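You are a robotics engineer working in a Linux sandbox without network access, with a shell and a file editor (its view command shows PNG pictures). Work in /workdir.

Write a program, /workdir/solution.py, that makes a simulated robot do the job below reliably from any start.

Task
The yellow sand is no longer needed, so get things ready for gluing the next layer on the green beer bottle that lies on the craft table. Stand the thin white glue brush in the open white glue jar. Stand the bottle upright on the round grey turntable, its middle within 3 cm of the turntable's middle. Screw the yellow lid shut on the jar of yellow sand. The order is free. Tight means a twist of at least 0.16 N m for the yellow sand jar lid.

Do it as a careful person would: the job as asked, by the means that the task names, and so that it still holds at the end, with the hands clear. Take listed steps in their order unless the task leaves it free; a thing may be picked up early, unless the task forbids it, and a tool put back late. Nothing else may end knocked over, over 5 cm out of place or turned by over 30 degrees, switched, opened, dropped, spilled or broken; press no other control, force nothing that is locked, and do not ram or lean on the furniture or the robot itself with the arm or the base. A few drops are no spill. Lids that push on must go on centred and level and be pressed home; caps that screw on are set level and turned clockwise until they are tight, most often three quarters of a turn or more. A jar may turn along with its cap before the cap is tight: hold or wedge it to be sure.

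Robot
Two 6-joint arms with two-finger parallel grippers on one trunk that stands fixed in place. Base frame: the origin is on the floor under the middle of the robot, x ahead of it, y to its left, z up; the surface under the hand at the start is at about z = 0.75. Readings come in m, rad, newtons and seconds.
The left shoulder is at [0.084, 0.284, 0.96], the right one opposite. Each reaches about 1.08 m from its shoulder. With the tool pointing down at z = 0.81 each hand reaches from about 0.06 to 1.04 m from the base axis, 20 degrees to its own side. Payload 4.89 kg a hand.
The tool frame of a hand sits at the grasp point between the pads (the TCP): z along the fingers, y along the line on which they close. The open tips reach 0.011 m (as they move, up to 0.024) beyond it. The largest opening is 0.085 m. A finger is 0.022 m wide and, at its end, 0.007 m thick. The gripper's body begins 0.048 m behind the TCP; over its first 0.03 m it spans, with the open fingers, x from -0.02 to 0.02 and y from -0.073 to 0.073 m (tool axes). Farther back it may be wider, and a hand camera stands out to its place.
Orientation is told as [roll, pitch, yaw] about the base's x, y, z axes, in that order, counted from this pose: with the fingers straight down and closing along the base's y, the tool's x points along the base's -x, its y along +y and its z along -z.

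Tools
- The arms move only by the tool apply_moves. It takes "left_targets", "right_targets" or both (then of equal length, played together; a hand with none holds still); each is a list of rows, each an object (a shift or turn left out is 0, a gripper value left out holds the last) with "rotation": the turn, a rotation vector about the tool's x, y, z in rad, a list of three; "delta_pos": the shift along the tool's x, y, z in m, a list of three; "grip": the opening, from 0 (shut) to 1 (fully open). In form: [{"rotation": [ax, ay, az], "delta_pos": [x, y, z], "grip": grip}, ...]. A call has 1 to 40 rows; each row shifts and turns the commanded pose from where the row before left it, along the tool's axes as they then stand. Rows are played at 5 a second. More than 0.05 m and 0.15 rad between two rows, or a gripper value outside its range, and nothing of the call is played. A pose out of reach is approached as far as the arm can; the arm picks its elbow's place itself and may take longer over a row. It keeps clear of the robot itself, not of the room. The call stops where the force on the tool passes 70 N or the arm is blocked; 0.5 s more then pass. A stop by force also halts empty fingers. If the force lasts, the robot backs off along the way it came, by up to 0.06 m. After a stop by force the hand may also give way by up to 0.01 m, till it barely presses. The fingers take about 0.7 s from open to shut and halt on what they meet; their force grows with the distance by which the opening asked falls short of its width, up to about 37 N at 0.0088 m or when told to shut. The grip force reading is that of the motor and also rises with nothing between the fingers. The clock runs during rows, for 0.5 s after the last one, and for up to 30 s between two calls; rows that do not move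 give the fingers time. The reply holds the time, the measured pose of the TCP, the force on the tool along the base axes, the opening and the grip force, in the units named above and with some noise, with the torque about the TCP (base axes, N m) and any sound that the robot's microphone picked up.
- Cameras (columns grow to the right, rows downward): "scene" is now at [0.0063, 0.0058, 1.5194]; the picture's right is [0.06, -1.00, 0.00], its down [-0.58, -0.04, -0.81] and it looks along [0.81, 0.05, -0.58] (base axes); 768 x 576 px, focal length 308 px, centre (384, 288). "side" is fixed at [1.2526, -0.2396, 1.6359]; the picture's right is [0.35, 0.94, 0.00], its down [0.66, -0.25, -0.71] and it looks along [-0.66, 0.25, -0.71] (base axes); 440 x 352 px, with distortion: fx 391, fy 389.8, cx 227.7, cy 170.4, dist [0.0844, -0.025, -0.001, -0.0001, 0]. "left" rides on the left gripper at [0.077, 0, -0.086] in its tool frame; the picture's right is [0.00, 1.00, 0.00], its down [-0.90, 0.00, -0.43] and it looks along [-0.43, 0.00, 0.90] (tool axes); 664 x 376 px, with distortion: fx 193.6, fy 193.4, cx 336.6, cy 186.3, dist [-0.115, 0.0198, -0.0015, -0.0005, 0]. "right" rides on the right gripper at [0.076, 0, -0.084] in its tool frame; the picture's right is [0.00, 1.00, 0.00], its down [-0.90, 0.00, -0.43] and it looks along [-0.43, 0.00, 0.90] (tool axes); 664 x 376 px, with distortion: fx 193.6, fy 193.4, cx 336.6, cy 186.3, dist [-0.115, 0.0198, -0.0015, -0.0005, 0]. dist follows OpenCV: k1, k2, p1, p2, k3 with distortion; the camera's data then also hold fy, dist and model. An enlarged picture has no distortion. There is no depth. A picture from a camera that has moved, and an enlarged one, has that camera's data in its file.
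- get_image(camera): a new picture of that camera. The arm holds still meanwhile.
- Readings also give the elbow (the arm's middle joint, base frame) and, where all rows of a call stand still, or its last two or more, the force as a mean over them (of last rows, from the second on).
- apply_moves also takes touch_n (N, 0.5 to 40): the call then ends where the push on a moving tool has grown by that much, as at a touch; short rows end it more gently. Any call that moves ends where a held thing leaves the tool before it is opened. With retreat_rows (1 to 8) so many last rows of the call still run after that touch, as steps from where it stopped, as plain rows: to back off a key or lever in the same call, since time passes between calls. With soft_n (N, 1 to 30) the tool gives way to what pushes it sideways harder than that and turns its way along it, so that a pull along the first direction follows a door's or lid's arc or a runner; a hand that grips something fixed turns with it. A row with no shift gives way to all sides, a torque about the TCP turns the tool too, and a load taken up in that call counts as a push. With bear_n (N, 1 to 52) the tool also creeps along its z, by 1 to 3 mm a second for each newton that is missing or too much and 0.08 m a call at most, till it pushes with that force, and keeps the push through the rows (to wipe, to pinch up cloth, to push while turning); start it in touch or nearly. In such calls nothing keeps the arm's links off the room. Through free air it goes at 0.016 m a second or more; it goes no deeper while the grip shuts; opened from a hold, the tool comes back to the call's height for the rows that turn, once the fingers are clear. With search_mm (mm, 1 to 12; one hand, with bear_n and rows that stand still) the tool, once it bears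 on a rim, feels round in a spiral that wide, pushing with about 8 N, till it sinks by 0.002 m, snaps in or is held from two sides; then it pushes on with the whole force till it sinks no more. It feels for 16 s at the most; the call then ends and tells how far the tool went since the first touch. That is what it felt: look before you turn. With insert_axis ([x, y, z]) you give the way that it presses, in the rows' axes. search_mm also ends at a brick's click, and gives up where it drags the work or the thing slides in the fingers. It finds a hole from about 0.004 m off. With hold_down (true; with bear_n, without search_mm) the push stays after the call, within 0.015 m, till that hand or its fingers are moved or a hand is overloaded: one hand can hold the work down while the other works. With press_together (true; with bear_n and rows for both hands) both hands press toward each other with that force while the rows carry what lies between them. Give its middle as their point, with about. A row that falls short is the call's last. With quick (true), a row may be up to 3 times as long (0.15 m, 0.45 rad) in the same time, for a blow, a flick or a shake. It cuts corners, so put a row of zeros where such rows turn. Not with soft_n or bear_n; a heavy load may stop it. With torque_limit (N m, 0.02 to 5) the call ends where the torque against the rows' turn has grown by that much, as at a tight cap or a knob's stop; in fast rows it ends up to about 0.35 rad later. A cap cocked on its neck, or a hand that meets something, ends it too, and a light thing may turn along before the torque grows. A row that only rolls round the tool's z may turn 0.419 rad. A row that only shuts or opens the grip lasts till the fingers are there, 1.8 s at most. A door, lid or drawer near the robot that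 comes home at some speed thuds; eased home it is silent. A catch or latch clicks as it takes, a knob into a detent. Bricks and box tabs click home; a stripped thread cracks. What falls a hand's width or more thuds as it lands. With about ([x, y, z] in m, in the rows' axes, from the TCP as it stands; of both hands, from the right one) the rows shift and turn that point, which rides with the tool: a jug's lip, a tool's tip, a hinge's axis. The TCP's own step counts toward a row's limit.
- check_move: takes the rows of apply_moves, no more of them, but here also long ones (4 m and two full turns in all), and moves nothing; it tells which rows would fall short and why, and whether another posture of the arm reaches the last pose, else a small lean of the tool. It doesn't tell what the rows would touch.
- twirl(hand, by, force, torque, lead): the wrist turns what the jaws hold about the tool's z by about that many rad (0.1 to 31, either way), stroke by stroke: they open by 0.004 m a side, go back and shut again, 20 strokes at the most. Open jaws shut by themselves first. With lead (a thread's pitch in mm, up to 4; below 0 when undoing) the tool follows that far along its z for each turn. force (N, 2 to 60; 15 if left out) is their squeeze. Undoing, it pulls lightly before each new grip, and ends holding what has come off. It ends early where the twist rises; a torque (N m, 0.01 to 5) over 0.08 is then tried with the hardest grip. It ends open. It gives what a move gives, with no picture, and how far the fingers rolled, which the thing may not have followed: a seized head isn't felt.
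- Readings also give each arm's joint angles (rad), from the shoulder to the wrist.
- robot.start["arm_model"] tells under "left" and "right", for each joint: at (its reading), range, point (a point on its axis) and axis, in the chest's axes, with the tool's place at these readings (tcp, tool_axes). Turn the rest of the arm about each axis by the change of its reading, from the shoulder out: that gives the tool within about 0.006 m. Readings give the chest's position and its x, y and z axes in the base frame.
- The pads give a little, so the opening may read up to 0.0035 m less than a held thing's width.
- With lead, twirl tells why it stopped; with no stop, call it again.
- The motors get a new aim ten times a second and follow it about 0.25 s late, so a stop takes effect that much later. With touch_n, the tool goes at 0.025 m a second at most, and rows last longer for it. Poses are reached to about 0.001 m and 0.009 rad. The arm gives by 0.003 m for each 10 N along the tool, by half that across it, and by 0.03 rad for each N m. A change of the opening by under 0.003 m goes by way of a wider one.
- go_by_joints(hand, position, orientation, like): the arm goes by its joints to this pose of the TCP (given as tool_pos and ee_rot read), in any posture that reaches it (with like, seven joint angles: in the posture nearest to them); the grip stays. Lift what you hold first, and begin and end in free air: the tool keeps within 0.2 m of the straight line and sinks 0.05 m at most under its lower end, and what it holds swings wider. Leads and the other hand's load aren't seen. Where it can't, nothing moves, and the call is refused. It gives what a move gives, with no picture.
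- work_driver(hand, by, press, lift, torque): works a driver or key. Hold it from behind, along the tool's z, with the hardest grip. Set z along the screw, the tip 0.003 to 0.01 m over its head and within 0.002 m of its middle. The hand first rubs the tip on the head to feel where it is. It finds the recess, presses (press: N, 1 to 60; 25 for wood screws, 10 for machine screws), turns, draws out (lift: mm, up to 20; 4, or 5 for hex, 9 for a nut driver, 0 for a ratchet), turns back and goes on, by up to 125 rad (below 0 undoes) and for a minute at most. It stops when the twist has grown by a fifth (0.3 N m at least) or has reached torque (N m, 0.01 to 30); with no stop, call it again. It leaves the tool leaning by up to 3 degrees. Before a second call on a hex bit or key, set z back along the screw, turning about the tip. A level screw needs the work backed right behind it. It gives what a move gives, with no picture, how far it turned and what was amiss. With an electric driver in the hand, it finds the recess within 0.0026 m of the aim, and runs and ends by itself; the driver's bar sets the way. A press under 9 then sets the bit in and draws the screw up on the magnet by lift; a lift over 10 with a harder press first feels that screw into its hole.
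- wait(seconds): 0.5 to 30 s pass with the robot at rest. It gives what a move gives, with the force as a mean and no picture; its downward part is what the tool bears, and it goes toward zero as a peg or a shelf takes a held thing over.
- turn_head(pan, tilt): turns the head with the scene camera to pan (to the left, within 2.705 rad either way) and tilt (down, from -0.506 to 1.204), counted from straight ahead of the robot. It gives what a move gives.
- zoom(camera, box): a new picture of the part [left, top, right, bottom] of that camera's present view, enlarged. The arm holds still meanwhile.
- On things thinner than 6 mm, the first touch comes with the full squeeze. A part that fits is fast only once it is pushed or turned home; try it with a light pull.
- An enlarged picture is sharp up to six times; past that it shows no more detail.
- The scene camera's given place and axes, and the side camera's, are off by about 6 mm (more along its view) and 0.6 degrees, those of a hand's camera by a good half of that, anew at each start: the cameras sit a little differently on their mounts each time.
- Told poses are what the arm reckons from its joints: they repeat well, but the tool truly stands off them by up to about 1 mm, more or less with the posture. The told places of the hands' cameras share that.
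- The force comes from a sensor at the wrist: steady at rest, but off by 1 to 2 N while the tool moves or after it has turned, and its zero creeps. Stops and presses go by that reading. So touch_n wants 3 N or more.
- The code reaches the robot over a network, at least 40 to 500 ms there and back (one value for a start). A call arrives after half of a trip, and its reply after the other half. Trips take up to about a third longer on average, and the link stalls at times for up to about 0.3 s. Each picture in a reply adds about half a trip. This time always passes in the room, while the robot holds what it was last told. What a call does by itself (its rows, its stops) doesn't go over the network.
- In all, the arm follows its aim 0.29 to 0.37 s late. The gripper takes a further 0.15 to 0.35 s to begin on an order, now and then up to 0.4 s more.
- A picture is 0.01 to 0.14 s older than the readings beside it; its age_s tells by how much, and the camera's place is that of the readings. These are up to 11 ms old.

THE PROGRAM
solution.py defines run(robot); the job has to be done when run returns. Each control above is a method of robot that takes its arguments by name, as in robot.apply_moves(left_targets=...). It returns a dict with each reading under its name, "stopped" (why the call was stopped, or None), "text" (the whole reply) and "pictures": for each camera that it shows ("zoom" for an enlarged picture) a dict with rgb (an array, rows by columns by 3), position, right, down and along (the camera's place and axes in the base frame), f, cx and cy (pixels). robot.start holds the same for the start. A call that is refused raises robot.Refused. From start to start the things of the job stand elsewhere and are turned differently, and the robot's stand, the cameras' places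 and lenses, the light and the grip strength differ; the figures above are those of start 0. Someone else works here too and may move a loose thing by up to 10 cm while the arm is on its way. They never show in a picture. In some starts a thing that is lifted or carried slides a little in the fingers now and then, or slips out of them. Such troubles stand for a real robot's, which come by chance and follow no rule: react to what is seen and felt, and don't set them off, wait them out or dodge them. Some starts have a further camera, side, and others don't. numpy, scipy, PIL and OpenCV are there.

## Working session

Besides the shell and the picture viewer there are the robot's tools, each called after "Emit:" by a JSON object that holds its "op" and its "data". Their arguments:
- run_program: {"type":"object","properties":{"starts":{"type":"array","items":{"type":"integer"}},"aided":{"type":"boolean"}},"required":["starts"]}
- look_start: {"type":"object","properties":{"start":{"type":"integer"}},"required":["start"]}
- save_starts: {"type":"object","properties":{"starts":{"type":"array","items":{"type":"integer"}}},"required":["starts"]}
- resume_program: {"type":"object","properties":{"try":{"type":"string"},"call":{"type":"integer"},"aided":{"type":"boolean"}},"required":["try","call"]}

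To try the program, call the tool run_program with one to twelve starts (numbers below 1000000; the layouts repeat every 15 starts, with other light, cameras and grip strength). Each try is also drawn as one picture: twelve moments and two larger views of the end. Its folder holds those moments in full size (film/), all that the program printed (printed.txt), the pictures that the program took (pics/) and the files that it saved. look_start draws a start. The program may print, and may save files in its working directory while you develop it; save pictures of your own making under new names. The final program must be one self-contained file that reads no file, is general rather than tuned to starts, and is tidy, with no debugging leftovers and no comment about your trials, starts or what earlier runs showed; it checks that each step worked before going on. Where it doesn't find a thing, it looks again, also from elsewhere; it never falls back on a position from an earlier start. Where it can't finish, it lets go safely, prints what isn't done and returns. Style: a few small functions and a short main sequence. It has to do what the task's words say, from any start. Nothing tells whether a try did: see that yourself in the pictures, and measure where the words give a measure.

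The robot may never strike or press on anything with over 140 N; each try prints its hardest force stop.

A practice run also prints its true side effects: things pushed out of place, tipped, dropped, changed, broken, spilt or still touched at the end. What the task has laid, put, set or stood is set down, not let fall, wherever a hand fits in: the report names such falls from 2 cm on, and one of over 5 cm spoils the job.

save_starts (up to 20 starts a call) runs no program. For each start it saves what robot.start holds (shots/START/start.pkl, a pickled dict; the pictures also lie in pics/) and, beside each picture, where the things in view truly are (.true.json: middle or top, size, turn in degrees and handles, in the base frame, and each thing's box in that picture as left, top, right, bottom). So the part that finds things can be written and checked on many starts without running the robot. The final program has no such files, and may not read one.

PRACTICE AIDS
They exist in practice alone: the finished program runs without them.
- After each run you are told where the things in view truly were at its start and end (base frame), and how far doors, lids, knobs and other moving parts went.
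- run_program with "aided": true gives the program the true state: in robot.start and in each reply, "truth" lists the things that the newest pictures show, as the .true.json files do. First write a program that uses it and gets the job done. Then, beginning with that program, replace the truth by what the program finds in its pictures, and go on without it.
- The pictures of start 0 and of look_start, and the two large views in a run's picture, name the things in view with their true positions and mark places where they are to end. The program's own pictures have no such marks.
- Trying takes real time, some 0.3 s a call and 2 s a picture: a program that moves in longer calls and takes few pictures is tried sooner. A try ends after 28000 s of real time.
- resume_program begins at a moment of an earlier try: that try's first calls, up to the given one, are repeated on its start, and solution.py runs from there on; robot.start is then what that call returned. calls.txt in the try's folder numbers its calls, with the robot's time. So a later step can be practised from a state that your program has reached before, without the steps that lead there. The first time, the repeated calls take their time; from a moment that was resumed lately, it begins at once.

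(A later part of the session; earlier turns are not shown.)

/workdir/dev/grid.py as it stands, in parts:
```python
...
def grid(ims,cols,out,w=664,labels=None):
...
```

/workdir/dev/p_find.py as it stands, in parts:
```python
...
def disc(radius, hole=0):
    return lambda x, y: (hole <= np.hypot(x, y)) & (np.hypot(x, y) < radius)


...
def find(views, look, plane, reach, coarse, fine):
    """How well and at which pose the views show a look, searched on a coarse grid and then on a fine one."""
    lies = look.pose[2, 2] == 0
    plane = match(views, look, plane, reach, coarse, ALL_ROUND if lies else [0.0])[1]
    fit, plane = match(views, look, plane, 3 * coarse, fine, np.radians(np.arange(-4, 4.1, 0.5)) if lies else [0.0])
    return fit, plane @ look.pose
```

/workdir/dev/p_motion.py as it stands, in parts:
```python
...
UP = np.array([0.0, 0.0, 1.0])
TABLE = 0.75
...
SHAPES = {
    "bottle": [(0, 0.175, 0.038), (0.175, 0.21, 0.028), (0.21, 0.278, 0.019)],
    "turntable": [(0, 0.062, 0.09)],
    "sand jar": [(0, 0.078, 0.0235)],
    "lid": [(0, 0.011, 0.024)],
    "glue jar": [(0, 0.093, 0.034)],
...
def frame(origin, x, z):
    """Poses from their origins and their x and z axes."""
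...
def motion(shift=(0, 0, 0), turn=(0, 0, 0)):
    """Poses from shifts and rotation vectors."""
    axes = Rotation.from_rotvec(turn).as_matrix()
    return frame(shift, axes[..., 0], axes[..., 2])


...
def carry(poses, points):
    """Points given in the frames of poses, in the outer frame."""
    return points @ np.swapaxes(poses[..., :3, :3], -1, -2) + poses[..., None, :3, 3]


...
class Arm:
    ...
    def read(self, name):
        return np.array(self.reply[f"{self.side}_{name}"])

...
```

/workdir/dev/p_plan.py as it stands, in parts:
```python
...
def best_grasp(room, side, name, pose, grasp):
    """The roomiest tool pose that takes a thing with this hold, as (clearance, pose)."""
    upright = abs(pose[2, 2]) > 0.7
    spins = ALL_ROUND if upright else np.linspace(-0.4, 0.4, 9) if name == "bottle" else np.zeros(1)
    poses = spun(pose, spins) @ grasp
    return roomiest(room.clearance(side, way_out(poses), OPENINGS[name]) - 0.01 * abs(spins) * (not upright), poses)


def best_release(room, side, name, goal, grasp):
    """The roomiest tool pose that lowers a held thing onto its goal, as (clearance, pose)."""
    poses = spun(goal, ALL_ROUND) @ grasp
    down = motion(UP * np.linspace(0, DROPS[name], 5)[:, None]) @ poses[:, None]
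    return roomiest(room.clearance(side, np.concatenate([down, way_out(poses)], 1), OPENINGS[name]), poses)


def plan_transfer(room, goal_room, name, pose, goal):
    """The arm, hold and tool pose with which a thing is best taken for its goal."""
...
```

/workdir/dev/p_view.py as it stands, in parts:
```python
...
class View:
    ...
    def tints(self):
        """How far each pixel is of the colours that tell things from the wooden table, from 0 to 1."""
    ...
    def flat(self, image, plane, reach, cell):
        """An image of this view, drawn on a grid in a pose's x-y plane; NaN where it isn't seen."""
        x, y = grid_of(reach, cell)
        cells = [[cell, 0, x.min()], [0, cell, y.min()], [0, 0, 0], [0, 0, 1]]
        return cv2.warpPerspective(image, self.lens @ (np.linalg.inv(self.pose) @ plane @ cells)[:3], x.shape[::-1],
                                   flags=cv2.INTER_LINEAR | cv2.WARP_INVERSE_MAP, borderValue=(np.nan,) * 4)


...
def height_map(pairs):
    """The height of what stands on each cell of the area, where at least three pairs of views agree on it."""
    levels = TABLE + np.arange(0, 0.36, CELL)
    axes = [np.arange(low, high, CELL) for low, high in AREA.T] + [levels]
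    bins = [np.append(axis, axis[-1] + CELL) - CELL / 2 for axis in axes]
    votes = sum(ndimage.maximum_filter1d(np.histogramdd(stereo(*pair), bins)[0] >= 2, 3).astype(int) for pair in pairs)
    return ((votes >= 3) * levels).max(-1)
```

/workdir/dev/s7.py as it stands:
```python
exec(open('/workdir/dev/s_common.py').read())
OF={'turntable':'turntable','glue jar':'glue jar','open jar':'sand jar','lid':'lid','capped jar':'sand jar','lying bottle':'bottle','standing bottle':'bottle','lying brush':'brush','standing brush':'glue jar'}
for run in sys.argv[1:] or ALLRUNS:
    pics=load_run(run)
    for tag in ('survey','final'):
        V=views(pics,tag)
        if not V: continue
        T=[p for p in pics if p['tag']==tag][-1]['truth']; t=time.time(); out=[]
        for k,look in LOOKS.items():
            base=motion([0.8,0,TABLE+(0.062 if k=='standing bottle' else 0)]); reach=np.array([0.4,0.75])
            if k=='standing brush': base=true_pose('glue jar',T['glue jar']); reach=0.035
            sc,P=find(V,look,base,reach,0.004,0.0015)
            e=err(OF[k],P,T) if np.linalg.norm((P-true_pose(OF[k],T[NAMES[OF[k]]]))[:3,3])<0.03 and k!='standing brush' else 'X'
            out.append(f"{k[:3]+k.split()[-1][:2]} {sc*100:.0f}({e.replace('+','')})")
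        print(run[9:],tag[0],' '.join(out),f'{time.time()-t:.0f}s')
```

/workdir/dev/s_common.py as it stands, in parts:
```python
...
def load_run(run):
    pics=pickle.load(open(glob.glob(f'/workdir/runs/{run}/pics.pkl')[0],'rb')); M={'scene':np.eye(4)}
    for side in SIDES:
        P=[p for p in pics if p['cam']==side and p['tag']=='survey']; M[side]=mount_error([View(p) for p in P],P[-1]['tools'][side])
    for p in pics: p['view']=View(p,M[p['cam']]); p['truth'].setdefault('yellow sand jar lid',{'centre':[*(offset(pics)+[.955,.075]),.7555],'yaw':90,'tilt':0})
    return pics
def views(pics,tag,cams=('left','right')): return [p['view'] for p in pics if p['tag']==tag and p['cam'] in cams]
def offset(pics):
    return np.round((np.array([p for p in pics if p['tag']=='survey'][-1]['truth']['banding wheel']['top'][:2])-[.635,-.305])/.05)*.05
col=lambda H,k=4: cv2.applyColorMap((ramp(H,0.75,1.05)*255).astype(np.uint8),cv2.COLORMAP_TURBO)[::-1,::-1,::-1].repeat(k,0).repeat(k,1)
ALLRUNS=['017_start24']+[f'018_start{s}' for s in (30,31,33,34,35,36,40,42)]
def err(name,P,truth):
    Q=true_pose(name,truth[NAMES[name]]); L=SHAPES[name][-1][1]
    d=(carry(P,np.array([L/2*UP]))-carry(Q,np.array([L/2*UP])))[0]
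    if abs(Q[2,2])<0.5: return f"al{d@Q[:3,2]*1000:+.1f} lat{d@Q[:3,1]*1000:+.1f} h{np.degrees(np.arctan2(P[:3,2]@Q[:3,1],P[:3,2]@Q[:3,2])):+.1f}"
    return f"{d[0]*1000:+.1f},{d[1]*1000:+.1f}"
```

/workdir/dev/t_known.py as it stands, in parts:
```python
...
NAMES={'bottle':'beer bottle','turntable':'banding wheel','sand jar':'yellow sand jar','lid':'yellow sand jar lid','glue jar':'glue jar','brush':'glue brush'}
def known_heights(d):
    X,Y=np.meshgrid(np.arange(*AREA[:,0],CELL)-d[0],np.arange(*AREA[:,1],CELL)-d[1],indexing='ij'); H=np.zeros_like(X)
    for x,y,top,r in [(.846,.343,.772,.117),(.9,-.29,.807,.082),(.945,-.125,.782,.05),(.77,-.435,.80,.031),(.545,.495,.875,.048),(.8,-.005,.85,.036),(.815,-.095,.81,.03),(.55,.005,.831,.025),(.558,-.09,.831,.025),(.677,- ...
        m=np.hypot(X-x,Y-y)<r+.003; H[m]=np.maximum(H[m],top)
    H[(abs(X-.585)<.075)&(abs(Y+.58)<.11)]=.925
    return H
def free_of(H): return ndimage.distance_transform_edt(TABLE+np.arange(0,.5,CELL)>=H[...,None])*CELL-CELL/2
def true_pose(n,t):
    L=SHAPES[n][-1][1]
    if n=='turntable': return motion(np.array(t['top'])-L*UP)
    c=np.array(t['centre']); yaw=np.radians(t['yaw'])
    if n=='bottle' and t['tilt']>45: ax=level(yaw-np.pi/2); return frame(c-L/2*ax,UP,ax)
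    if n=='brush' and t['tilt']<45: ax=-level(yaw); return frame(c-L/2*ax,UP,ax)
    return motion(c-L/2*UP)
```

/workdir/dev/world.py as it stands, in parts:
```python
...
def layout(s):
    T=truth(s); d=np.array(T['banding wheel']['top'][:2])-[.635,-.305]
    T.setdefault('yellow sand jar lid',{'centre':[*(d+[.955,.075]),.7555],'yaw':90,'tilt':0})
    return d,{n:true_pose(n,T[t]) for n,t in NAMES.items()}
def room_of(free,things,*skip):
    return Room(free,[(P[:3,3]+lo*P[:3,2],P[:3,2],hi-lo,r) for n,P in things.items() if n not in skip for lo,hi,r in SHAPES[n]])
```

```bash
cd /workdir; cat dev/t_known.py dev/t_spy.py dev/t_world.py dev/world.py; ls *.py; cat s_common.py s7.py l4.py 2>/dev/null
```

```text
import pickle, time
np.set_printoptions(precision=3,suppress=True,linewidth=200)
NAMES={'bottle':'beer bottle','turntable':'banding wheel','sand jar':'yellow sand jar','lid':'yellow sand jar lid','glue jar':'glue jar','brush':'glue brush'}
def known_heights(d):
    X,Y=np.meshgrid(np.arange(*AREA[:,0],CELL)-d[0],np.arange(*AREA[:,1],CELL)-d[1],indexing='ij'); H=np.zeros_like(X)
    for x,y,top,r in [(.846,.343,.772,.117),(.9,-.29,.807,.082),(.945,-.125,.782,.05),(.77,-.435,.80,.031),(.545,.495,.875,.048),(.8,-.005,.85,.036),(.815,-.095,.81,.03),(.55,.005,.831,.025),(.558,-.09,.831,.025),(.677,-.076,.79,.042),(.677,-.076,.832,.012),(.545,-.435,.85,.015),(.54,-.188,.975,.02),(.56,-.185,.975,.02),(.59,-.18,.975,.02),(.56,-.185,.88,.03)]:
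        m=np.hypot(X-x,Y-y)<r+.003; H[m]=np.maximum(H[m],top)
    H[(abs(X-.585)<.075)&(abs(Y+.58)<.11)]=.925
    return H
def free_of(H): return ndimage.distance_transform_edt(TABLE+np.arange(0,.5,CELL)>=H[...,None])*CELL-CELL/2
def true_pose(n,t):
    L=SHAPES[n][-1][1]
    if n=='turntable': return motion(np.array(t['top'])-L*UP)
    c=np.array(t['centre']); yaw=np.radians(t['yaw'])
    if n=='bottle' and t['tilt']>45: ax=level(yaw-np.pi/2); return frame(c-L/2*ax,UP,ax)
    if n=='brush' and t['tilt']<45: ax=-level(yaw); return frame(c-L/2*ax,UP,ax)
    return motion(c-L/2*UP)

class Spy:
    """dev only: logs changes of the true state"""
    def __init__(s,robot):
        s.r=robot; s.start=robot.start; s.Refused=robot.Refused; s.T={}; s.last={}; s.tool={}; s.rel={}; s.t=0; s.pics=[]; s.tag=''; s.note(robot.start,'start')
    def note(s,r,call):
        s.t=r.get('t',s.t)
        for side in SIDES:
            if side+'_tool_pos' in r:
                m=Rotation.from_euler('xyz',r[side+'_ee_rot']).as_matrix(); s.tool[side]=(frame(np.array(r[side+'_tool_pos']),-m[:,0],-m[:,2]),r[side+'_grasp_force'],r[side+'_width'])
        for k in r:
            if not k.startswith(('left','right','chest','head','stopped','text','truth','pictures')) and k not in('t','taken') and 'times;' not in k and call not in('twirl','start'): print(f'  [{s.t:.0f}] {k}: {str(r[k])[:120]}')
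        for t in r.get('truth',[]):
            n=t['name']
            if n=='banding wheel' and 'top' not in t: continue
            s.T[n]=t
            if n not in NAMES.values() and n not in ('rinsing glass','small spray bottle'): continue
            c=np.array(t.get('centre',t.get('top'))); holder=[k for k,(P,f,w) in s.tool.items() if f>8 and w>0.003 and np.linalg.norm(P[:3,3]-c)<0.08 and (n!='yellow sand jar' or P[2,3]-c[2]<0.045)]
            if holder:
                P=s.tool[holder[0]][0]; rel=(c-P[:3,3])@P[:3,:3]; old=s.rel.get(n)
                if old is None or old[0]!=holder[0]: s.rel[n]=(holder[0],rel)
                elif np.linalg.norm(rel-old[1])>0.0022: print(f'  [{s.t:.0f}] SLIDE {n} by {((rel-old[1])*1000).round(1)} at {c} tilt {t.get("tilt")}'); s.rel[n]=(holder[0],rel)
                s.last[n]=c
            else:
                was=s.rel.pop(n,None)
                if n in s.last and np.linalg.norm(c-s.last[n])>0.005: print(f'  [{s.t:.0f}] {"LEFT HAND" if was else "MOVED"} {n} {s.last[n]} -> {c} yaw {t.get("yaw")} tilt {t.get("tilt")} tools {[P[:3,3] for P,_,_ in s.tool.values()]}')
                s.last[n]=c
    def __getattr__(s,name):
        def call(**k):
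            r=getattr(s.r,name)(**k); s.note(r,name)
            for cam,p in r.get('pictures',{}).items():
                s.pics.append(dict(p,cam=k.get('camera',cam),tag=s.tag,t=s.t,tools={a:b[0] for a,b in s.tool.items()},widths={a:b[2] for a,b in s.tool.items()},truth={n:t for n,t in s.T.items() if n in NAMES.values()}))
            return r
        return call

class World:
    def __init__(s,robot):
        s.robot=robot; s.arms={k:Arm(robot,k) for k in SIDES}; s.held=None
        hi=Room(free_of(np.full_like(known_heights((0,0)),1.0)))
        for a in s.arms.values():
            a.park(hi)
        robot.turn_head(pan=0,tilt=0.8); s.survey('survey'); s.glance()
    def survey(s,tag):
        hi=Room(free_of(np.full_like(known_heights((0,0)),1.1))); s.robot.tag=tag
        for a in s.arms.values():
            a.grip(FULL_OPENING)
            for t in np.arange(12)*np.pi/6+0.26:
                pose=frame(np.array([0.69-0.14*np.sin(t),SIDES[a.side]*(0.3+0.22*np.cos(t)),1.16]),np.array([-1.,0,0]),-UP)
                a.run(straight(a.aim,pose,0.04,0.12)); s.robot.get_image(camera=a.side)
            a.park(hi)
        s.head=View(s.robot.get_image(camera='scene')['pictures']['scene'])
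        s.peer('turntable')
    def peer(s,n):
        u,v=s.head.project(true_pose(n,s.robot.T[NAMES[n]])[:3,3]+0.06*UP).round().astype(int).tolist(); s.robot.zoom(camera='scene',box=[u-80,v-60,u+80,v+60])
    def glance(s):
        for a in s.arms.values():
            if hasattr(s,'free'): a.park(s.room())
        s.robot.tag='glance'; s.robot.zoom(camera='scene',box=[164,108,604,438]); T=s.robot.T
        if not hasattr(s,'free'):
            d=np.round((np.array(T['banding wheel']['top'][:2])-[.635,-.305])/.05)*.05; s.free=free_of(known_heights(d))
            T.setdefault('yellow sand jar lid',{'centre':[*(d+[.955,.075]),.7555],'yaw':90,'tilt':0})
        s.things={n:true_pose(n,T[t]) for n,t in NAMES.items()}
    def room(s,*skip):
        return Room(s.free,[(P[:3,3]+lo*P[:3,2],P[:3,2],hi-lo,r) for n,P in s.things.items() if n not in skip for lo,hi,r in SHAPES[n]])
    def other(s,arm): return next(a for a in s.arms.values() if a is not arm)
    def use(s,side): s.other(s.arms[side]).park(s.room()); return s.arms[side]
    def snap(s,tag,arm):
        s.robot.tag=tag; s.robot.zoom(camera=arm.side,box=[187,120,487,290])
    def inspect(s,arm,name):
        s.robot.tag='inspect '+name
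        if name=='turntable': s.peer(name)
        if arm is None: pass
        elif name in('lid','sand jar'): s.robot.zoom(camera=arm.side,box=[167,80,507,272])
        else: s.robot.get_image(camera=arm.side)
        old=s.things[name]; s.things[name]=new=true_pose(name,s.robot.T[NAMES[name]]); L=SHAPES[name][-1][1]
        return np.linalg.norm(carry(new,np.array([0*UP,L*UP]))-carry(old,np.array([0*UP,L*UP])),axis=1).max()
    def grasp_now(s):
        return np.linalg.inv(true_pose('lid',s.robot.T[NAMES['lid']]))@s.held.arm.aim
def run(robot):
    robot=Spy(robot); w=World(robot)
    try:
        for step in (put_lid_on,screw_lid,stand_brush,stand_bottle):
            for attempt in range(2):
                pass
                try: step(w); break
                except Trouble as e:
                    print(f'[{robot.t:.0f}] TROUBLE',e)
                    if w.held: return
                    for a in w.arms.values():
                        if a.aim[2,3]<1: a.grip(0.065); a.go(way_out(a.aim)[-1])
                    w.glance()
            else: return
        w.glance(); w.survey('final')
    finally: pickle.dump(robot.pics,open('pics.pkl','wb'))
import pickle,sys,json,glob,time
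for f in ('p_motion','p_plan'): exec(open(f'/workdir/dev/{f}.py').read())
exec(open('/workdir/dev/t_known.py').read())
def truth(s):
    T={}
    for f in glob.glob(f'/workdir/shots/{s}/**/*.true.json',recursive=True):
        j=json.load(open(f))
        for t in (j if isinstance(j,list) else j.get('things',j.get('truth',[]))): T.setdefault(t['name'],t)
    return T
def layout(s):
    T=truth(s); d=np.array(T['banding wheel']['top'][:2])-[.635,-.305]
    T.setdefault('yellow sand jar lid',{'centre':[*(d+[.955,.075]),.7555],'yaw':90,'tilt':0})
    return d,{n:true_pose(n,T[t]) for n,t in NAMES.items()}
def room_of(free,things,*skip):
    return Room(free,[(P[:3,3]+lo*P[:3,2],P[:3,2],hi-lo,r) for n,P in things.items() if n not in skip for lo,hi,r in SHAPES[n]])
solution.py
```

```bash
cd /workdir/dev; cat s_common.py s7.py s5.py l4.py grid.py v3.py; cat ../runs/018_start35/printed.txt | head -40; cat ../runs/018_start30/printed.txt | head
```

```text
import pickle,sys,json,glob,time,warnings
warnings.simplefilter('ignore')
sys.path.insert(0,'/workdir/dev')
from grid import grid
for f in ('p_motion','p_plan','p_view','p_find'): exec(open(f'/workdir/dev/{f}.py').read())
exec(open('/workdir/dev/t_known.py').read())
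def load_run(run):
    pics=pickle.load(open(glob.glob(f'/workdir/runs/{run}/pics.pkl')[0],'rb')); M={'scene':np.eye(4)}
    for side in SIDES:
        P=[p for p in pics if p['cam']==side and p['tag']=='survey']; M[side]=mount_error([View(p) for p in P],P[-1]['tools'][side])
    for p in pics: p['view']=View(p,M[p['cam']]); p['truth'].setdefault('yellow sand jar lid',{'centre':[*(offset(pics)+[.955,.075]),.7555],'yaw':90,'tilt':0})
    return pics
def views(pics,tag,cams=('left','right')): return [p['view'] for p in pics if p['tag']==tag and p['cam'] in cams]
def offset(pics):
    return np.round((np.array([p for p in pics if p['tag']=='survey'][-1]['truth']['banding wheel']['top'][:2])-[.635,-.305])/.05)*.05
col=lambda H,k=4: cv2.applyColorMap((ramp(H,0.75,1.05)*255).astype(np.uint8),cv2.COLORMAP_TURBO)[::-1,::-1,::-1].repeat(k,0).repeat(k,1)

ALLRUNS=['017_start24']+[f'018_start{s}' for s in (30,31,33,34,35,36,40,42)]
def err(name,P,truth):
    Q=true_pose(name,truth[NAMES[name]]); L=SHAPES[name][-1][1]
    d=(carry(P,np.array([L/2*UP]))-carry(Q,np.array([L/2*UP])))[0]
    if abs(Q[2,2])<0.5: return f"al{d@Q[:3,2]*1000:+.1f} lat{d@Q[:3,1]*1000:+.1f} h{np.degrees(np.arctan2(P[:3,2]@Q[:3,1],P[:3,2]@Q[:3,2])):+.1f}"
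    return f"{d[0]*1000:+.1f},{d[1]*1000:+.1f}"
exec(open('/workdir/dev/s_common.py').read())
OF={'turntable':'turntable','glue jar':'glue jar','open jar':'sand jar','lid':'lid','capped jar':'sand jar','lying bottle':'bottle','standing bottle':'bottle','lying brush':'brush','standing brush':'glue jar'}
for run in sys.argv[1:] or ALLRUNS:
    pics=load_run(run)
    for tag in ('survey','final'):
        V=views(pics,tag)
        if not V: continue
        T=[p for p in pics if p['tag']==tag][-1]['truth']; t=time.time(); out=[]
        for k,look in LOOKS.items():
            base=motion([0.8,0,TABLE+(0.062 if k=='standing bottle' else 0)]); reach=np.array([0.4,0.75])
            if k=='standing brush': base=true_pose('glue jar',T['glue jar']); reach=0.035
            sc,P=find(V,look,base,reach,0.004,0.0015)
            e=err(OF[k],P,T) if np.linalg.norm((P-true_pose(OF[k],T[NAMES[OF[k]]]))[:3,3])<0.03 and k!='standing brush' else 'X'
            out.append(f"{k[:3]+k.split()[-1][:2]} {sc*100:.0f}({e.replace('+','')})")
        print(run[9:],tag[0],' '.join(out),f'{time.time()-t:.0f}s')
exec(open('/workdir/dev/s_common.py').read())
def stereo(a,b,cell=0.002,dbg=None):
    eye,step=a.pose[:3,3],b.pose[:3,3]-a.pose[:3,3]
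    along=unit(step*[1,1,0]); u=np.arange(-0.64,0.64,cell)
    G=eye*[1,1,0]+[0.05,0,TABLE-0.01]+u[None,:,None]*along+u[:,None,None]*np.cross(UP,along)
    ims=[]
    for v in (a,b):
        l=np.log(v.rgb+40); yy,xx=np.mgrid[:376,:664]; l[yy>205+np.maximum(abs(xx-336)-110,0)*0.9]=np.nan
        ims.append(v.sample(l,G))
    ok=np.isfinite(ims[0][...,0])
    L,R=[np.nan_to_num(100+120*(i-np.nanmedian(i[220:420,220:420]))*1.0+60).clip(0,255).astype(np.uint8) for i in ims]
    sg=cv2.StereoSGBM_create(0,96,5,P1=200,P2=1200,disp12MaxDiff=1,preFilterCap=31,uniquenessRatio=15,speckleWindowSize=30,speckleRange=1)
    d=sg.compute(np.pad(L,((0,0),(96,0),(0,0))),np.pad(R,((0,0),(96,0),(0,0))))[:,96:]/16*cell
    tex=abs(cv2.Sobel(cv2.GaussianBlur(ims[0],(0,0),1),-1,1,0,scale=1/8)).max(-1)
    keep=ok&(d>0)&(tex>0.015)
    share=d/(d+np.linalg.norm(step)); P=G+(eye-G)*share[...,None]
    if dbg is not None: dbg+=[L,R,col(np.where(keep,P[...,2],0),1)[::-1,::-1]]
    return P[keep]
def votes(V,dbg=None):
    N=0; edges=[np.arange(lo-CELL/2,hi,CELL) for lo,hi in AREA.T]+[TABLE+np.arange(-.5,40)*CELL]
    for k in (0,10):
        for i in range(10):
            P=stereo(V[k+i],V[k+(i+1)%10],dbg=dbg if (k+i) in(2,11) else None)
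            N=N+ndimage.maximum_filter(np.histogramdd(P,edges)[0]>=3,(1,1,3)).astype(int)
    return N
top=lambda occ: (occ*(TABLE+np.arange(occ.shape[2])*CELL)).max(-1)
if __name__=='__main__':
    pics=load_run('017_start24'); V=views(pics,'survey'); dbg=[]
    t=time.time(); N=votes(V,dbg); print(time.time()-t)
    grid(dbg+[col(known_heights(offset(pics))),col(top(N>=2)),col(top(N>=3))],3,'out/a.png',640)
exec(open('/workdir/dev/world.py').read())
def desc(room,name,pose,goal,drop):
    t=time.time()
    try: side,g,st=plan_transfer(room,name,pose,goal,drop)
    except Trouble: return f'{name}: NONE'
    k=[i for i,h in enumerate(HOLDS[name]) if h is g][0]; b,e=best_release(room,side,name,goal,g,drop)
    return f'{name}: {side[0]}{k} {best_grasp(room,side,name,pose,g)[0]*1000:.0f}/{b*1000:.0f} az{np.degrees(np.arctan2(e[1,2],e[0,2])):.0f} {time.time()-t:.1f}s'
for s in range(15):
    d,th=layout(s); free=free_of(known_heights(d))
    print(s,d,desc(room_of(free,th,'bottle'),'bottle',th['bottle'],motion(.062*UP)@th['turntable'],0.05),'|',desc(room_of(free,th,'lid'),'lid',th['lid'],motion(.073*UP)@th['sand jar'],0.04),'|',desc(room_of(free,th,'brush','bottle'),'brush',th['brush'],motion(.004*UP)@th['glue jar'],0.12))
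import sys,cv2,numpy as np
from PIL import Image
def grid(ims,cols,out,w=664,labels=None):
    ts=[]
    for i,im in enumerate(ims):
        if isinstance(im,str): im=np.array(Image.open(im).convert('RGB'))
        im=np.nan_to_num(im).clip(0,255).astype(np.uint8)
        if im.ndim==2: im=np.dstack([im]*3)
        im=cv2.resize(im,(w,int(round(im.shape[0]*w/im.shape[1]))),interpolation=cv2.INTER_AREA if w<im.shape[1] else cv2.INTER_CUBIC)
        if labels: cv2.putText(im,str(labels[i]),(4,16),0,0.5,(0,0,0),3); cv2.putText(im,str(labels[i]),(4,16),0,0.5,(255,255,0),1)
        ts.append(im)
    rows=[]
    for k in range(0,len(ts),cols):
        r=ts[k:k+cols]; h=max(t.shape[0] for t in r)
        r=[np.pad(t,((0,h-t.shape[0]),(0,0),(0,0))) for t in r]
        while len(r)<cols: r.append(r[0]*0)
        rows.append(np.hstack(r))
    Image.fromarray(np.vstack(rows)).save(out)
if __name__=='__main__':
    fs=sys.argv[4:]; grid(fs,int(sys.argv[2]),sys.argv[1],int(sys.argv[3]),[f.split('/')[-1][:-4] for f in fs])
exec(open('/workdir/dev/s_common.py').read())
pics=load_run(sys.argv[1]); ims=[];lab=[]
for i,p in enumerate(pics):
    if p['tag'] in('survey','final') and p['cam']!='scene' or p['tag']=='glance' or p['f']<330 and p['cam']=='scene': continue
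    ims.append(p['rgb']); lab.append(f"{i} {p['tag']} {p['cam']}")
grid(ims,4,'out/a.png',480,lab)
  [85] SLIDE yellow sand jar lid by [-2.2  0.   4.1] at [0.779 0.185 0.865] tilt 3
  [94] SLIDE yellow sand jar lid by [-1.7  0.2  1.9] at [0.81  0.133 0.833] tilt 3
  [135] MOVED yellow sand jar [0.807 0.136 0.795] -> [0.807 0.137 0.79 ] yaw -163.0 tilt 3 tools [array([0.808, 0.135, 0.855]), array([ 0.42, -0.66,  1.2 ])]
[166] TROUBLE the lid does not go onto the jar
  [191] SLIDE yellow sand jar by [ 0.4 -0.8 -2.2] at [0.619 0.1   1.098] tilt 1
  [191] SLIDE yellow sand jar lid by [ 3.1 -1.   0.2] at [0.62  0.1   1.135] tilt 1
twist [0.27, -0.231]
```

View /workdir/start0/pics/000_scene.png

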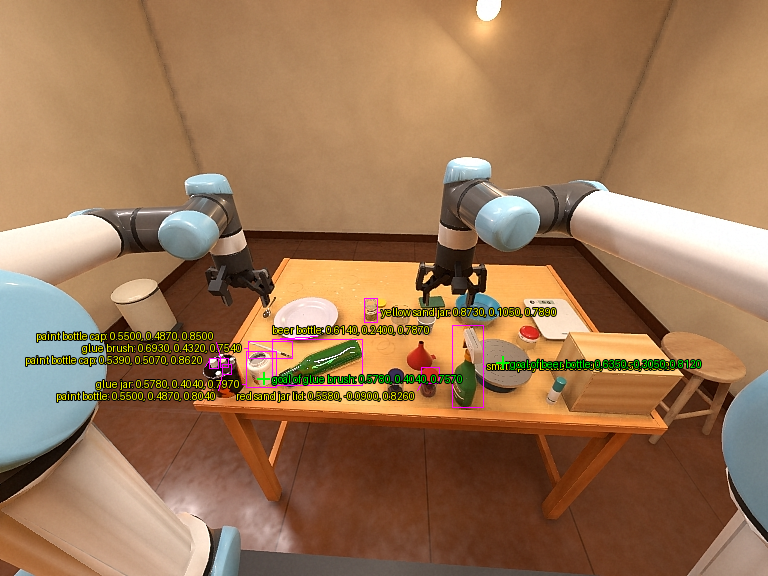

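```bash
cd /workdir; cat > dev/s9.py <<'E'
exec(open('/workdir/dev/s_common.py').read())
ims=[];lab=[]
for run in sys.argv[1:]:
    pics=load_run(run); V=views(pics,'survey'); t=time.time()
    pairs=[(V[k+i],V[k+(i+1)%12]) for k in (0,12) for i in range(12)]
    H=height_map(pairs); print(run,time.time()-t)
    np.save(f'/tmp/H_{run}.npy',H)
    ims+=[col(H,4)];lab+=[run]
ims.append(col(known_heights(offset(pics)),4));lab.append('known')
grid(ims,2,'out/a.png',720,lab)
E
python dev/s9.py 017_start24 018_start31 018_start35
```

```text
Traceback (most recent call last):
  File "/workdir/dev/s9.py", line 5, in <module>
    pairs=[(V[k+i],V[k+(i+1)%12]) for k in (0,12) for i in range(12)]
                   ~^^^^^^^^^^^^
IndexError: list index out of range
```

```bash
cd /workdir; cat > dev/l4.py <<'E'
exec(open('/workdir/dev/world.py').read())
def desc(free,th,name,goal,skip=()):
    t=time.time(); room=room_of(free,th,name,*skip); groom=room_of(free,th,name,BASES.get(name),*skip)
    try: side,g,st=plan_transfer(room,groom,name,th[name],goal)
    except Trouble: return f'{name}: NONE'
    k=[i for i,h in enumerate(HOLDS[name]) if h is g][0]; b,e=best_release(groom,side,name,goal,g)
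    return f'{name}: {side[0]}{k} {best_grasp(room,side,name,th[name],g)[0]*1000:.0f}/{b*1000:.0f} az{np.degrees(np.arctan2(e[1,2],e[0,2])):.0f}'
for s in range(15):
    d,th=layout(s); free=free_of(known_heights(d))
    print(s,d.round(2),desc(free,th,'bottle',motion(.062*UP)@th['turntable'],('brush',)),'|',desc(free,th,'lid',motion(.073*UP)@th['sand jar']),'|',desc(free,th,'sand jar',th['sand jar'],('lid',)),'|',desc(free,th,'brush',motion(.004*UP)@th['glue jar']))
E
time python dev/l4.py
```

```text
0 [0. 0.] bottle: r0 63/48 az24 | lid: l1 16/73 az-114 | sand jar: l0 76/76 az-126 | brush: l0 40/46 az114
1 [-0.05 -0.05] bottle: r2 48/19 az-12 | lid: l2 61/62 az-66 | sand jar: r0 57/57 az72 | brush: l0 40/47 az114
2 [ 0.   -0.05] bottle: r0 63/42 az18 | lid: l1 44/73 az-102 | sand jar: l0 66/66 az-102 | brush: l0 40/47 az114
3 [0. 0.] bottle: r0 63/48 az24 | lid: l1 73/51 az-132 | sand jar: l0 45/45 az-126 | brush: l0 40/46 az114
4 [-0.05 -0.05] bottle: r2 48/19 az-12 | lid: l0 70/78 az60 | sand jar: l0 70/70 az60 | brush: l0 40/47 az114
5 [0. 0.] bottle: r0 63/48 az24 | lid: l1 66/65 az-60 | sand jar: l0 61/61 az-60 | brush: l0 40/47 az114
6 [ 0.   -0.05] bottle: r0 63/42 az18 | lid: l1 65/53 az-72 | sand jar: l0 50/50 az-66 | brush: l0 40/47 az114
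7 [-0.05 -0.05] bottle: r2 48/19 az-12 | lid: l2 62/64 az-42 | sand jar: r1 71/71 az42 | brush: l0 40/47 az114
8 [ 0.   -0.05] bottle: r0 63/42 az18 | lid: l2 51/53 az-42 | sand jar: r1 42/42 az72 | brush: l0 40/47 az114
9 [ 0.  -0.1] bottle: r0 63/35 az12 | lid: l2 72/55 az-72 | sand jar: l0 51/51 az-60 | brush: l1 24/28 az42
10 [-0.05 -0.05] bottle: r2 48/19 az-12 | lid: l0 46/83 az-108 | sand jar: l0 80/80 az-90 | brush: l0 40/47 az114
11 [ 0.05 -0.05] bottle: r0 63/48 az24 | lid: l3 28/78 az-102 | sand jar: l0 70/70 az-72 | brush: l0 40/47 az114
12 [-0.05 -0.1 ] bottle: r5 21/41 az72 | lid: l0 71/47 az102 | sand jar: l0 41/41 az102 | brush: l1 11/36 az72
13 [ 0.   -0.05] bottle: r0 63/42 az18 | lid: l1 21/51 az54 | sand jar: l0 49/49 az54 | brush: l0 40/47 az114
14 [0. 0.] bottle: r0 63/48 az24 | lid: l1 18/54 az48 | sand jar: l0 52/52 az48 | brush: l0 40/47 az114
real	0m24.502s
user	0m23.345s
sys	0m1.352s
```

```bash
cd /workdir; sed -i 's/pairs=.*/n=len(V)\/\/2; pairs=[(V[k+i],V[k+(i+1)%n]) for k in (0,n) for i in range(n)]/' dev/s9.py; python dev/s9.py 018_start30 018_start31 018_start35
```

```text
018_start30 3.7562992572784424
018_start31 3.7602314949035645
018_start35 3.5931570529937744
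```

View /workdir/out/a.png

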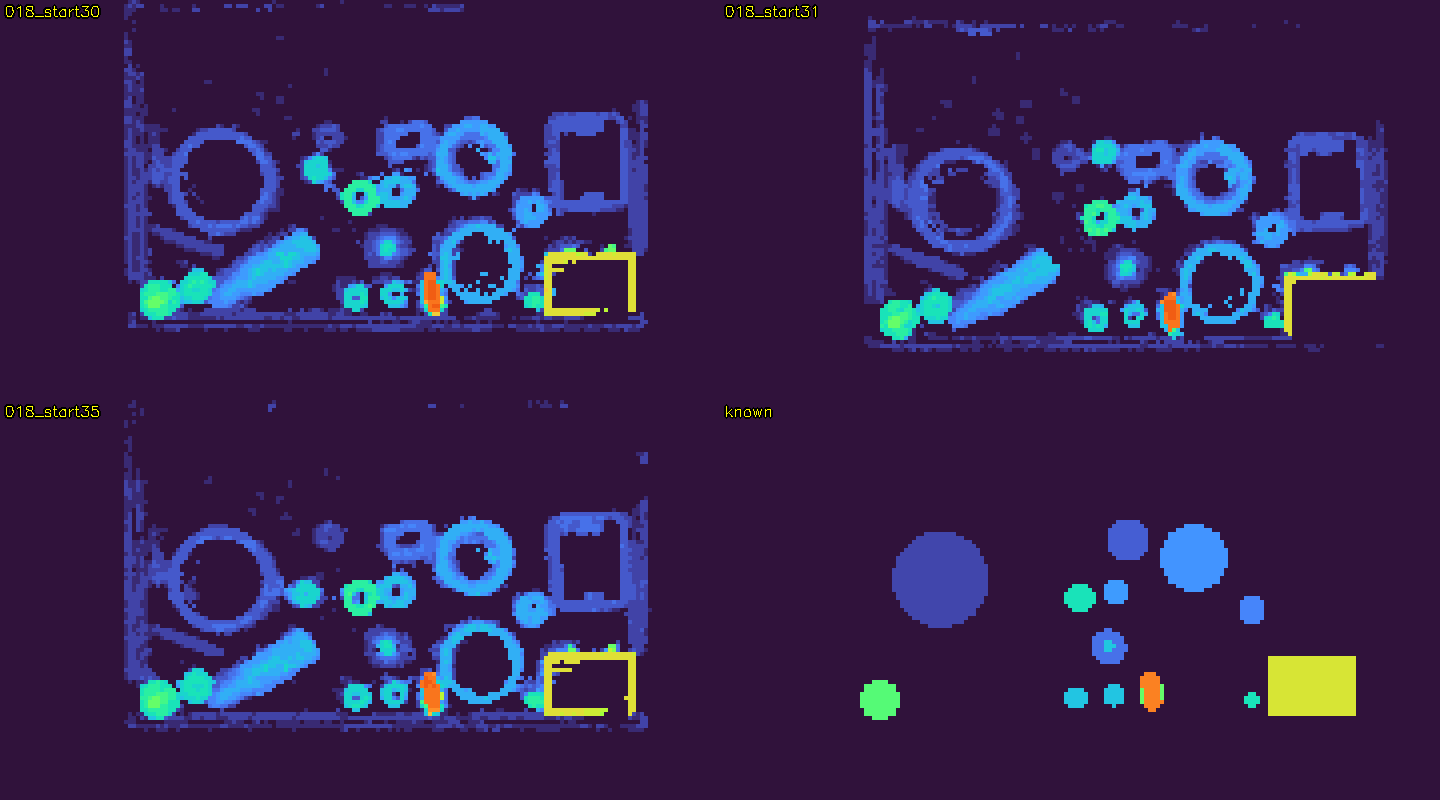

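```bash
cd /workdir; python dev/v3.py 018_start33
```

```text
(no output)
```

View /workdir/out/a.png

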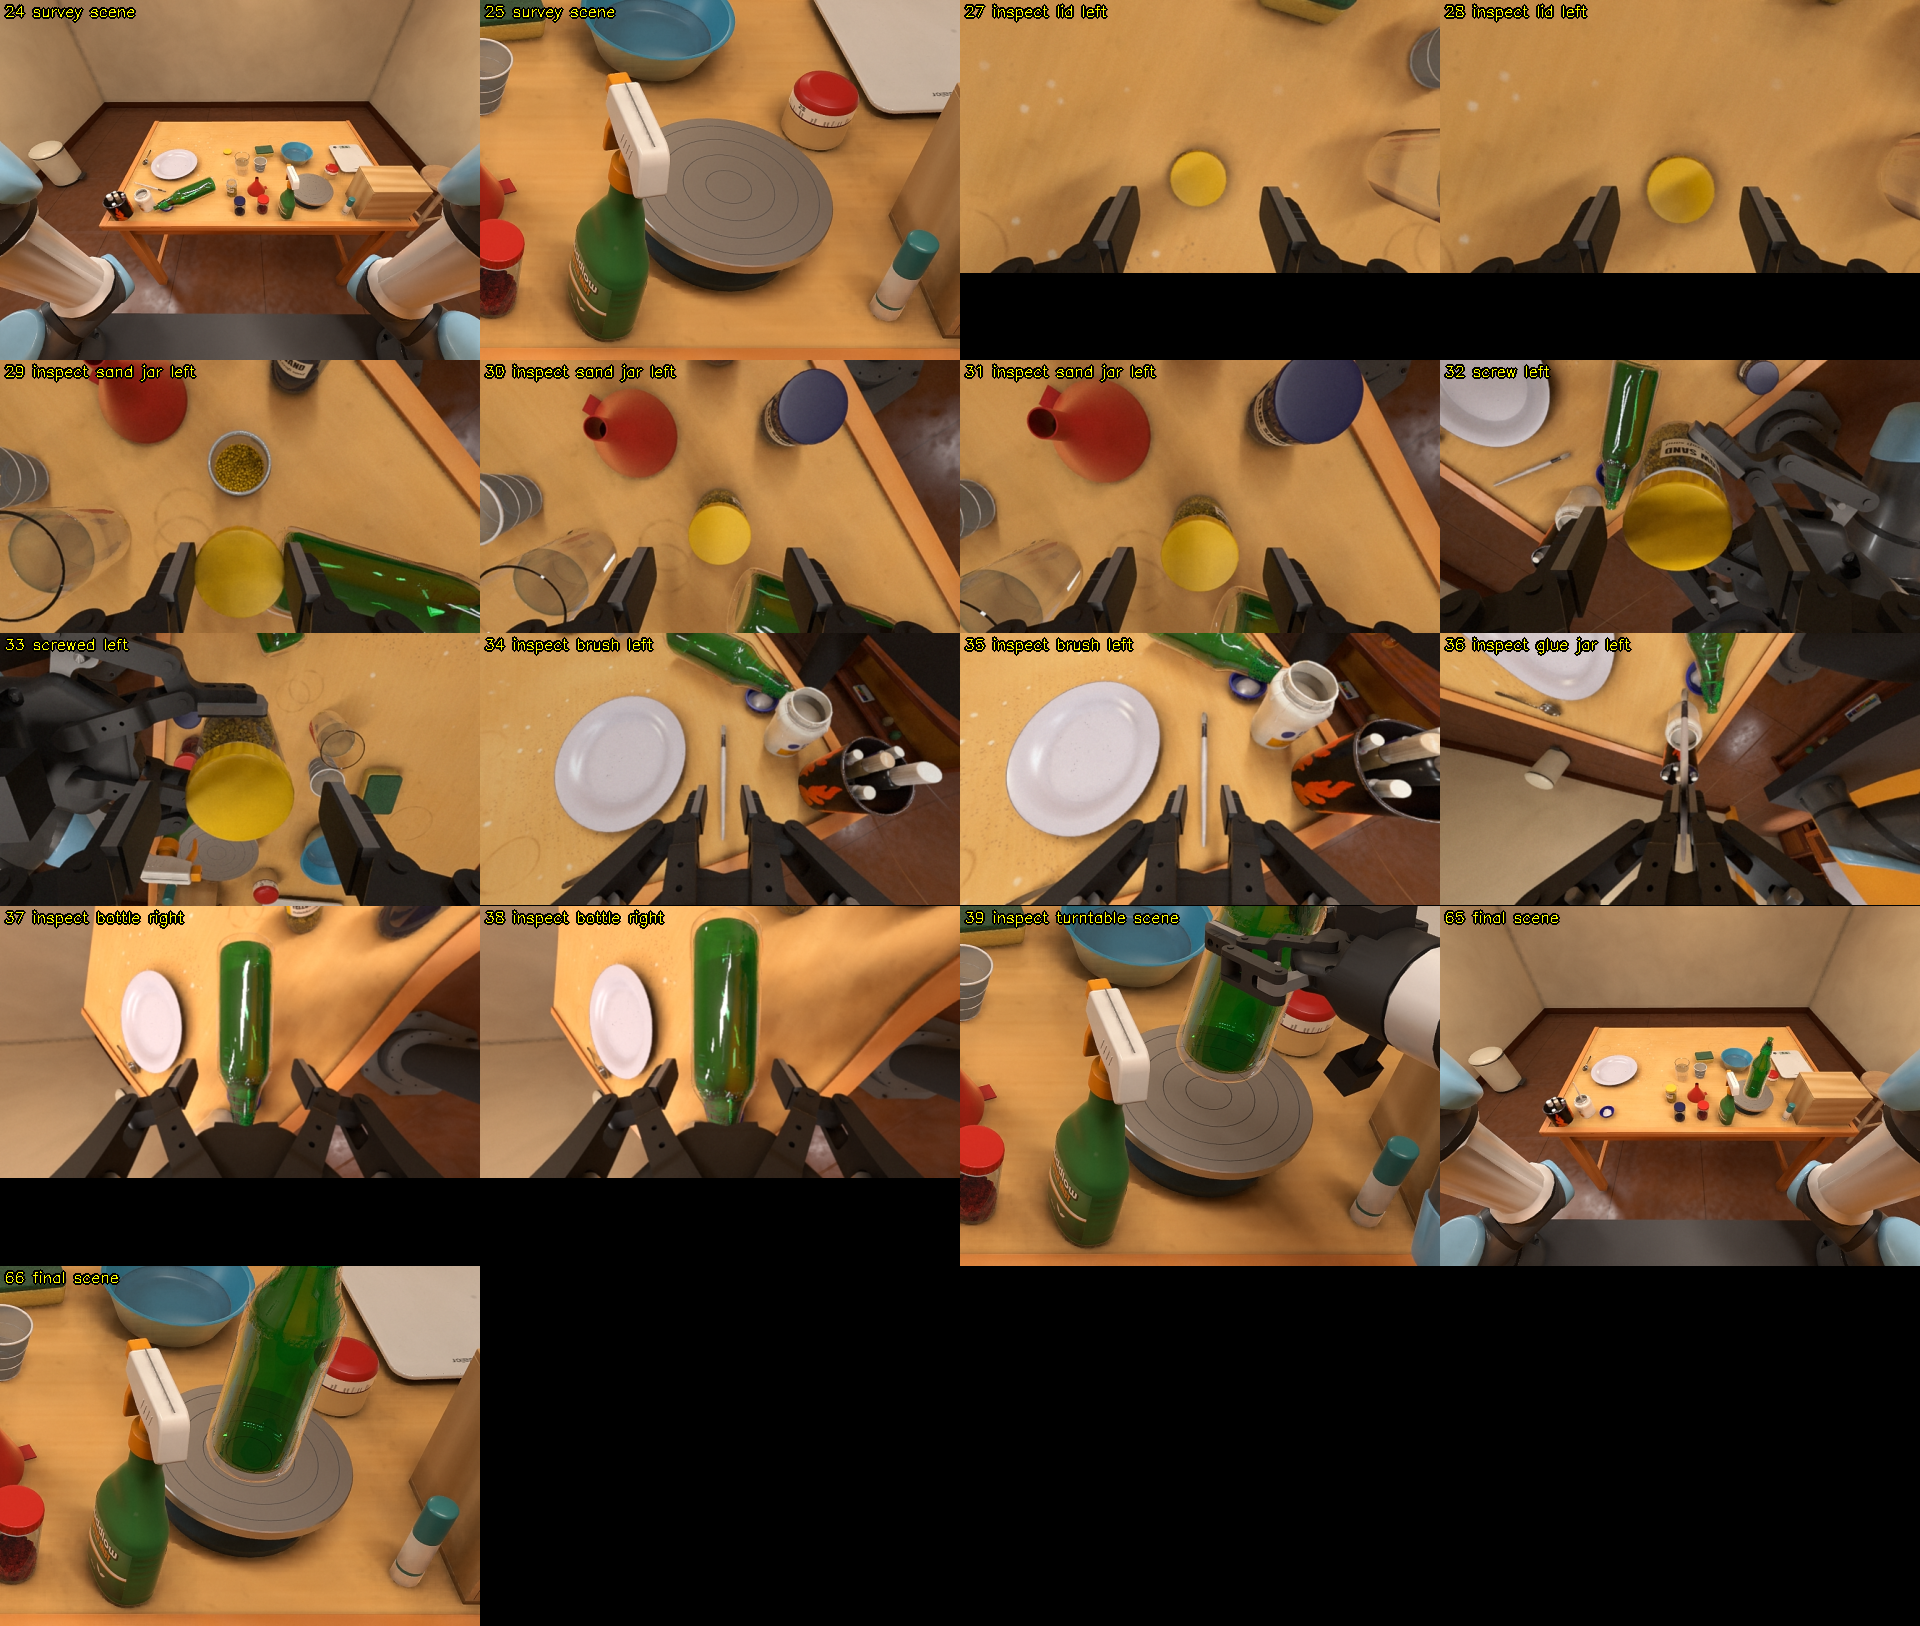

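```bash
cd /workdir; cat > dev/s10.py <<'E'
exec(open('/workdir/dev/s_common.py').read())
CL={'lid':Look(0.024,[("yellow",0.011,disc(0.0235))]),
    'open':Look(0.024,[("pale",0.078,disc(0.0215,0.0185))]),
    'cap':Look(0.024,[("yellow",0.084,disc(0.0235))]),
    'held':Look(0.024,[("yellow",0.011,disc(0.0235))]),
    'bottle':LOOKS['lying bottle'],'brush':LOOKS['lying brush']}
def under(name,P):
    return frame([*(carry(P,np.array([SHAPES[name][-1][1]/2*UP]))[0,:2]),TABLE],np.array([1.,0,0]),UP)
for run in sys.argv[1:] or ALLRUNS:
    pics=load_run(run); out=[]; t=time.time(); njar=0
    for p in pics:
        if not p['tag'].startswith('inspect') or p['cam']=='scene': continue
        n=p['tag'][8:]; T=p['truth']; v=p['view']
        if n=='glue jar': continue
        Q=true_pose(n,T[NAMES[n]]); k=n
        if n=='sand jar':
            L=true_pose('lid',T[NAMES['lid']]); k='cap' if np.linalg.norm((L-Q)[:2,3])<0.01 else 'open'
        c=(0.002,0.0007) if n in('bottle','brush') else (0.0015,0.0003)
        sc,P=find([v],CL[k],under(n,Q)@motion([0.013,-0.007,0]),0.11,*c)
        out.append(f"{k} {sc*100:.0f}({err(n,P,T)})")
        if k=='open':
            sc,P=find([v],CL['held'],motion([0.003,0.002,0])@L,0.02,*c); out.append(f"held {sc*100:.0f}({err('lid',P,T)} t{T[NAMES['lid']].get('tilt')})")
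    print(run[9:],' '.join(out).replace('+',''),f'{time.time()-t:.0f}s')
E
python dev/s10.py; python - <<'E'
import pickle
p=pickle.load(open('/workdir/runs/018_start33/pics.pkl','rb'))
print(p[29]['truth'])
E
```

```text
24 brush 32(al-6.8 lat-0.7 h0.5) brush 36(al-6.1 lat-0.7 h0.5) bottle 21(al-12.0 lat9.4 h0.5) bottle 22(al-22.1 lat10.2 h0.5) 14s
30 lid 69(1.0,0.8) lid 72(1.0,1.1) open 75(1.6,0.8) held 53(0.0,-0.1 t0) cap 59(0.4,-0.4) cap 61(0.1,-0.1) brush 36(al-5.0 lat0.8 h-0.5) brush 38(al-5.7 lat0.8 h-0.5) bottle 26(al-22.9 lat-0.2 h-1.0) bottle 23(al-18.8 lat11.6 h0.5) 14s
31 lid 76(-0.5,-1.0) lid 81(-0.5,-1.3) open 72(-0.8,-0.1) held 65(0.6,-2.2 t0) cap 50(-1.1,-0.1) cap 51(-1.4,-1.3) brush 37(al-6.4 lat-0.4 h-0.5) brush 41(al-6.4 lat-0.4 h0.0) bottle 26(al-17.7 lat-3.8 h-1.0) bottle 23(al-17.8 lat6.9 h0.0) 14s
33 lid 71(1.6,-2.5) lid 73(1.3,-2.5) open 75(-0.2,-0.4) held 58(-1.2,-1.9 t0) cap 61(-0.8,-0.7) cap 64(-0.8,-1.0) brush 36(al-6.9 lat0.3 h0.0) brush 39(al-7.6 lat0.3 h0.0) bottle 26(al-19.4 lat-4.2 h-1.0) bottle 22(al-23.8 lat6.4 h0.5) 14s
34 lid 63(2.2,-1.6) lid 63(2.2,-1.6) open 71(0.4,0.8) held 51(1.2,2.3 t1) cap 58(0.4,0.8) cap 59(0.7,1.4) brush 37(al-6.2 lat2.1 h0.0) brush 38(al-6.2 lat2.1 h0.0) bottle 26(al-19.8 lat-3.2 h-1.5) bottle 24(al-25.6 lat-2.8 h-1.0) 14s
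35 lid 74(-0.5,-0.1) lid 74(-0.5,-0.1) open 76(-1.1,1.4) held 68(-0.6,-0.4 t3) 0s
36 lid 70(1.3,-0.4) lid 71(1.6,-1.0) open 77(0.4,-0.1) held 69(1.5,-1.9 t0) cap 59(1.3,-1.6) cap 62(1.3,-1.6) brush 33(al-5.7 lat0.8 h0.0) brush 36(al-6.2 lat0.9 h0.0) bottle 23(al-18.0 lat4.9 h0.0) bottle 23(al-22.1 lat6.1 h0.0) 14s
40 lid 60(1.3,-0.1) lid 59(1.3,0.2) open 72(1.0,1.1) held 36(0.0,-2.2 t0) cap 51(1.0,1.1) cap 51(0.7,0.5) brush 33(al-3.9 lat0.1 h0.0) brush 36(al-3.9 lat0.1 h0.0) bottle 26(al-19.5 lat-2.1 h-0.5) bottle 20(al-24.2 lat8.1 h1.0) 13s
42 lid 65(0.1,-2.5) lid 66(-0.2,-2.5) open 74(1.0,-0.7) held 55(0.6,1.1 t0) cap 62(1.0,-0.1) cap 65(0.7,0.2) brush 34(al-5.7 lat-0.3 h-0.0) brush 34(al-5.7 lat0.3 h0.5) 7s
{'glue brush': {'name': 'glue brush', 'centre': [0.693, 0.431, 0.754], 'size': [0.183, 0.008, 0.008], 'yaw': -110.0, 'tilt': 1, 'foot_top_z': [0.748, 0.76]}, 'glue jar': {'name': 'glue jar', 'centre': [0.578, 0.403, 0.797], 'size': [0.067, 0.067, 0.094], 'yaw': 90.0, 'tilt': 0, 'foot_top_z': [0.75, 0.843]}, 'beer bottle': {'name': 'beer bottle', 'centre': [0.614, 0.24, 0.787], 'size': [0.077, 0.077, 0.278], 'yaw': -148.0, 'tilt': 90, 'foot_top_z': [0.742, 0.833]}, 'banding wheel': {'name': 'banding wheel', 'top': [0.635, -0.305, 0.812], 'size': [0.124, 0.124], 'yaw': 90.0}, 'yellow sand jar': {'name': 'yellow sand jar', 'centre': [0.652, 0.041, 0.789], 'size': [0.047, 0.047, 0.078], 'yaw': -127.0, 'tilt': 0, 'foot_top_z': [0.75, 0.828]}, 'yellow sand jar lid': {'name': 'yellow sand jar lid', 'centre': [0.692, 0.086, 0.869], 'size': [0.048, 0.047, 0.011], 'yaw': 22.0, 'tilt': 0, 'foot_top_z': [0.863, 0.874]}}
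```

```bash
cd /workdir; cat > dev/s11.py <<'E'
exec(open('/workdir/dev/s_common.py').read())
ims=[]
for run in ['018_start30','018_start33','018_start40']:
    pics=load_run(run)
    p=[p for p in pics if p['tag']=='inspect bottle'][-1]; v=p['view']
    Q=true_pose('bottle',p['truth']['beer bottle']); pl=frame(carry(Q,np.array([0.139*UP]))[0],Q[:3,2],UP)
    for im in (v.rgb,v.tints['green']*255):
        F=v.flat(im,pl,np.array([0.17,0.06]),0.0005); F=np.dstack([F]*3) if F.ndim==2 else F
        F=np.nan_to_num(F); 
        for y in (-0.032,0,0.032): F[int(120+y/0.0005),::6]=(255,0,0)
        for x in (-0.139,-0.13,0.04,0.07,0.135): F[::6,int(340+x/0.0005)]=(255,0,0)
        ims.append(F)
grid(ims,2,'out/a.png',681)
E
python dev/s11.py
```

```text
(no output)
```

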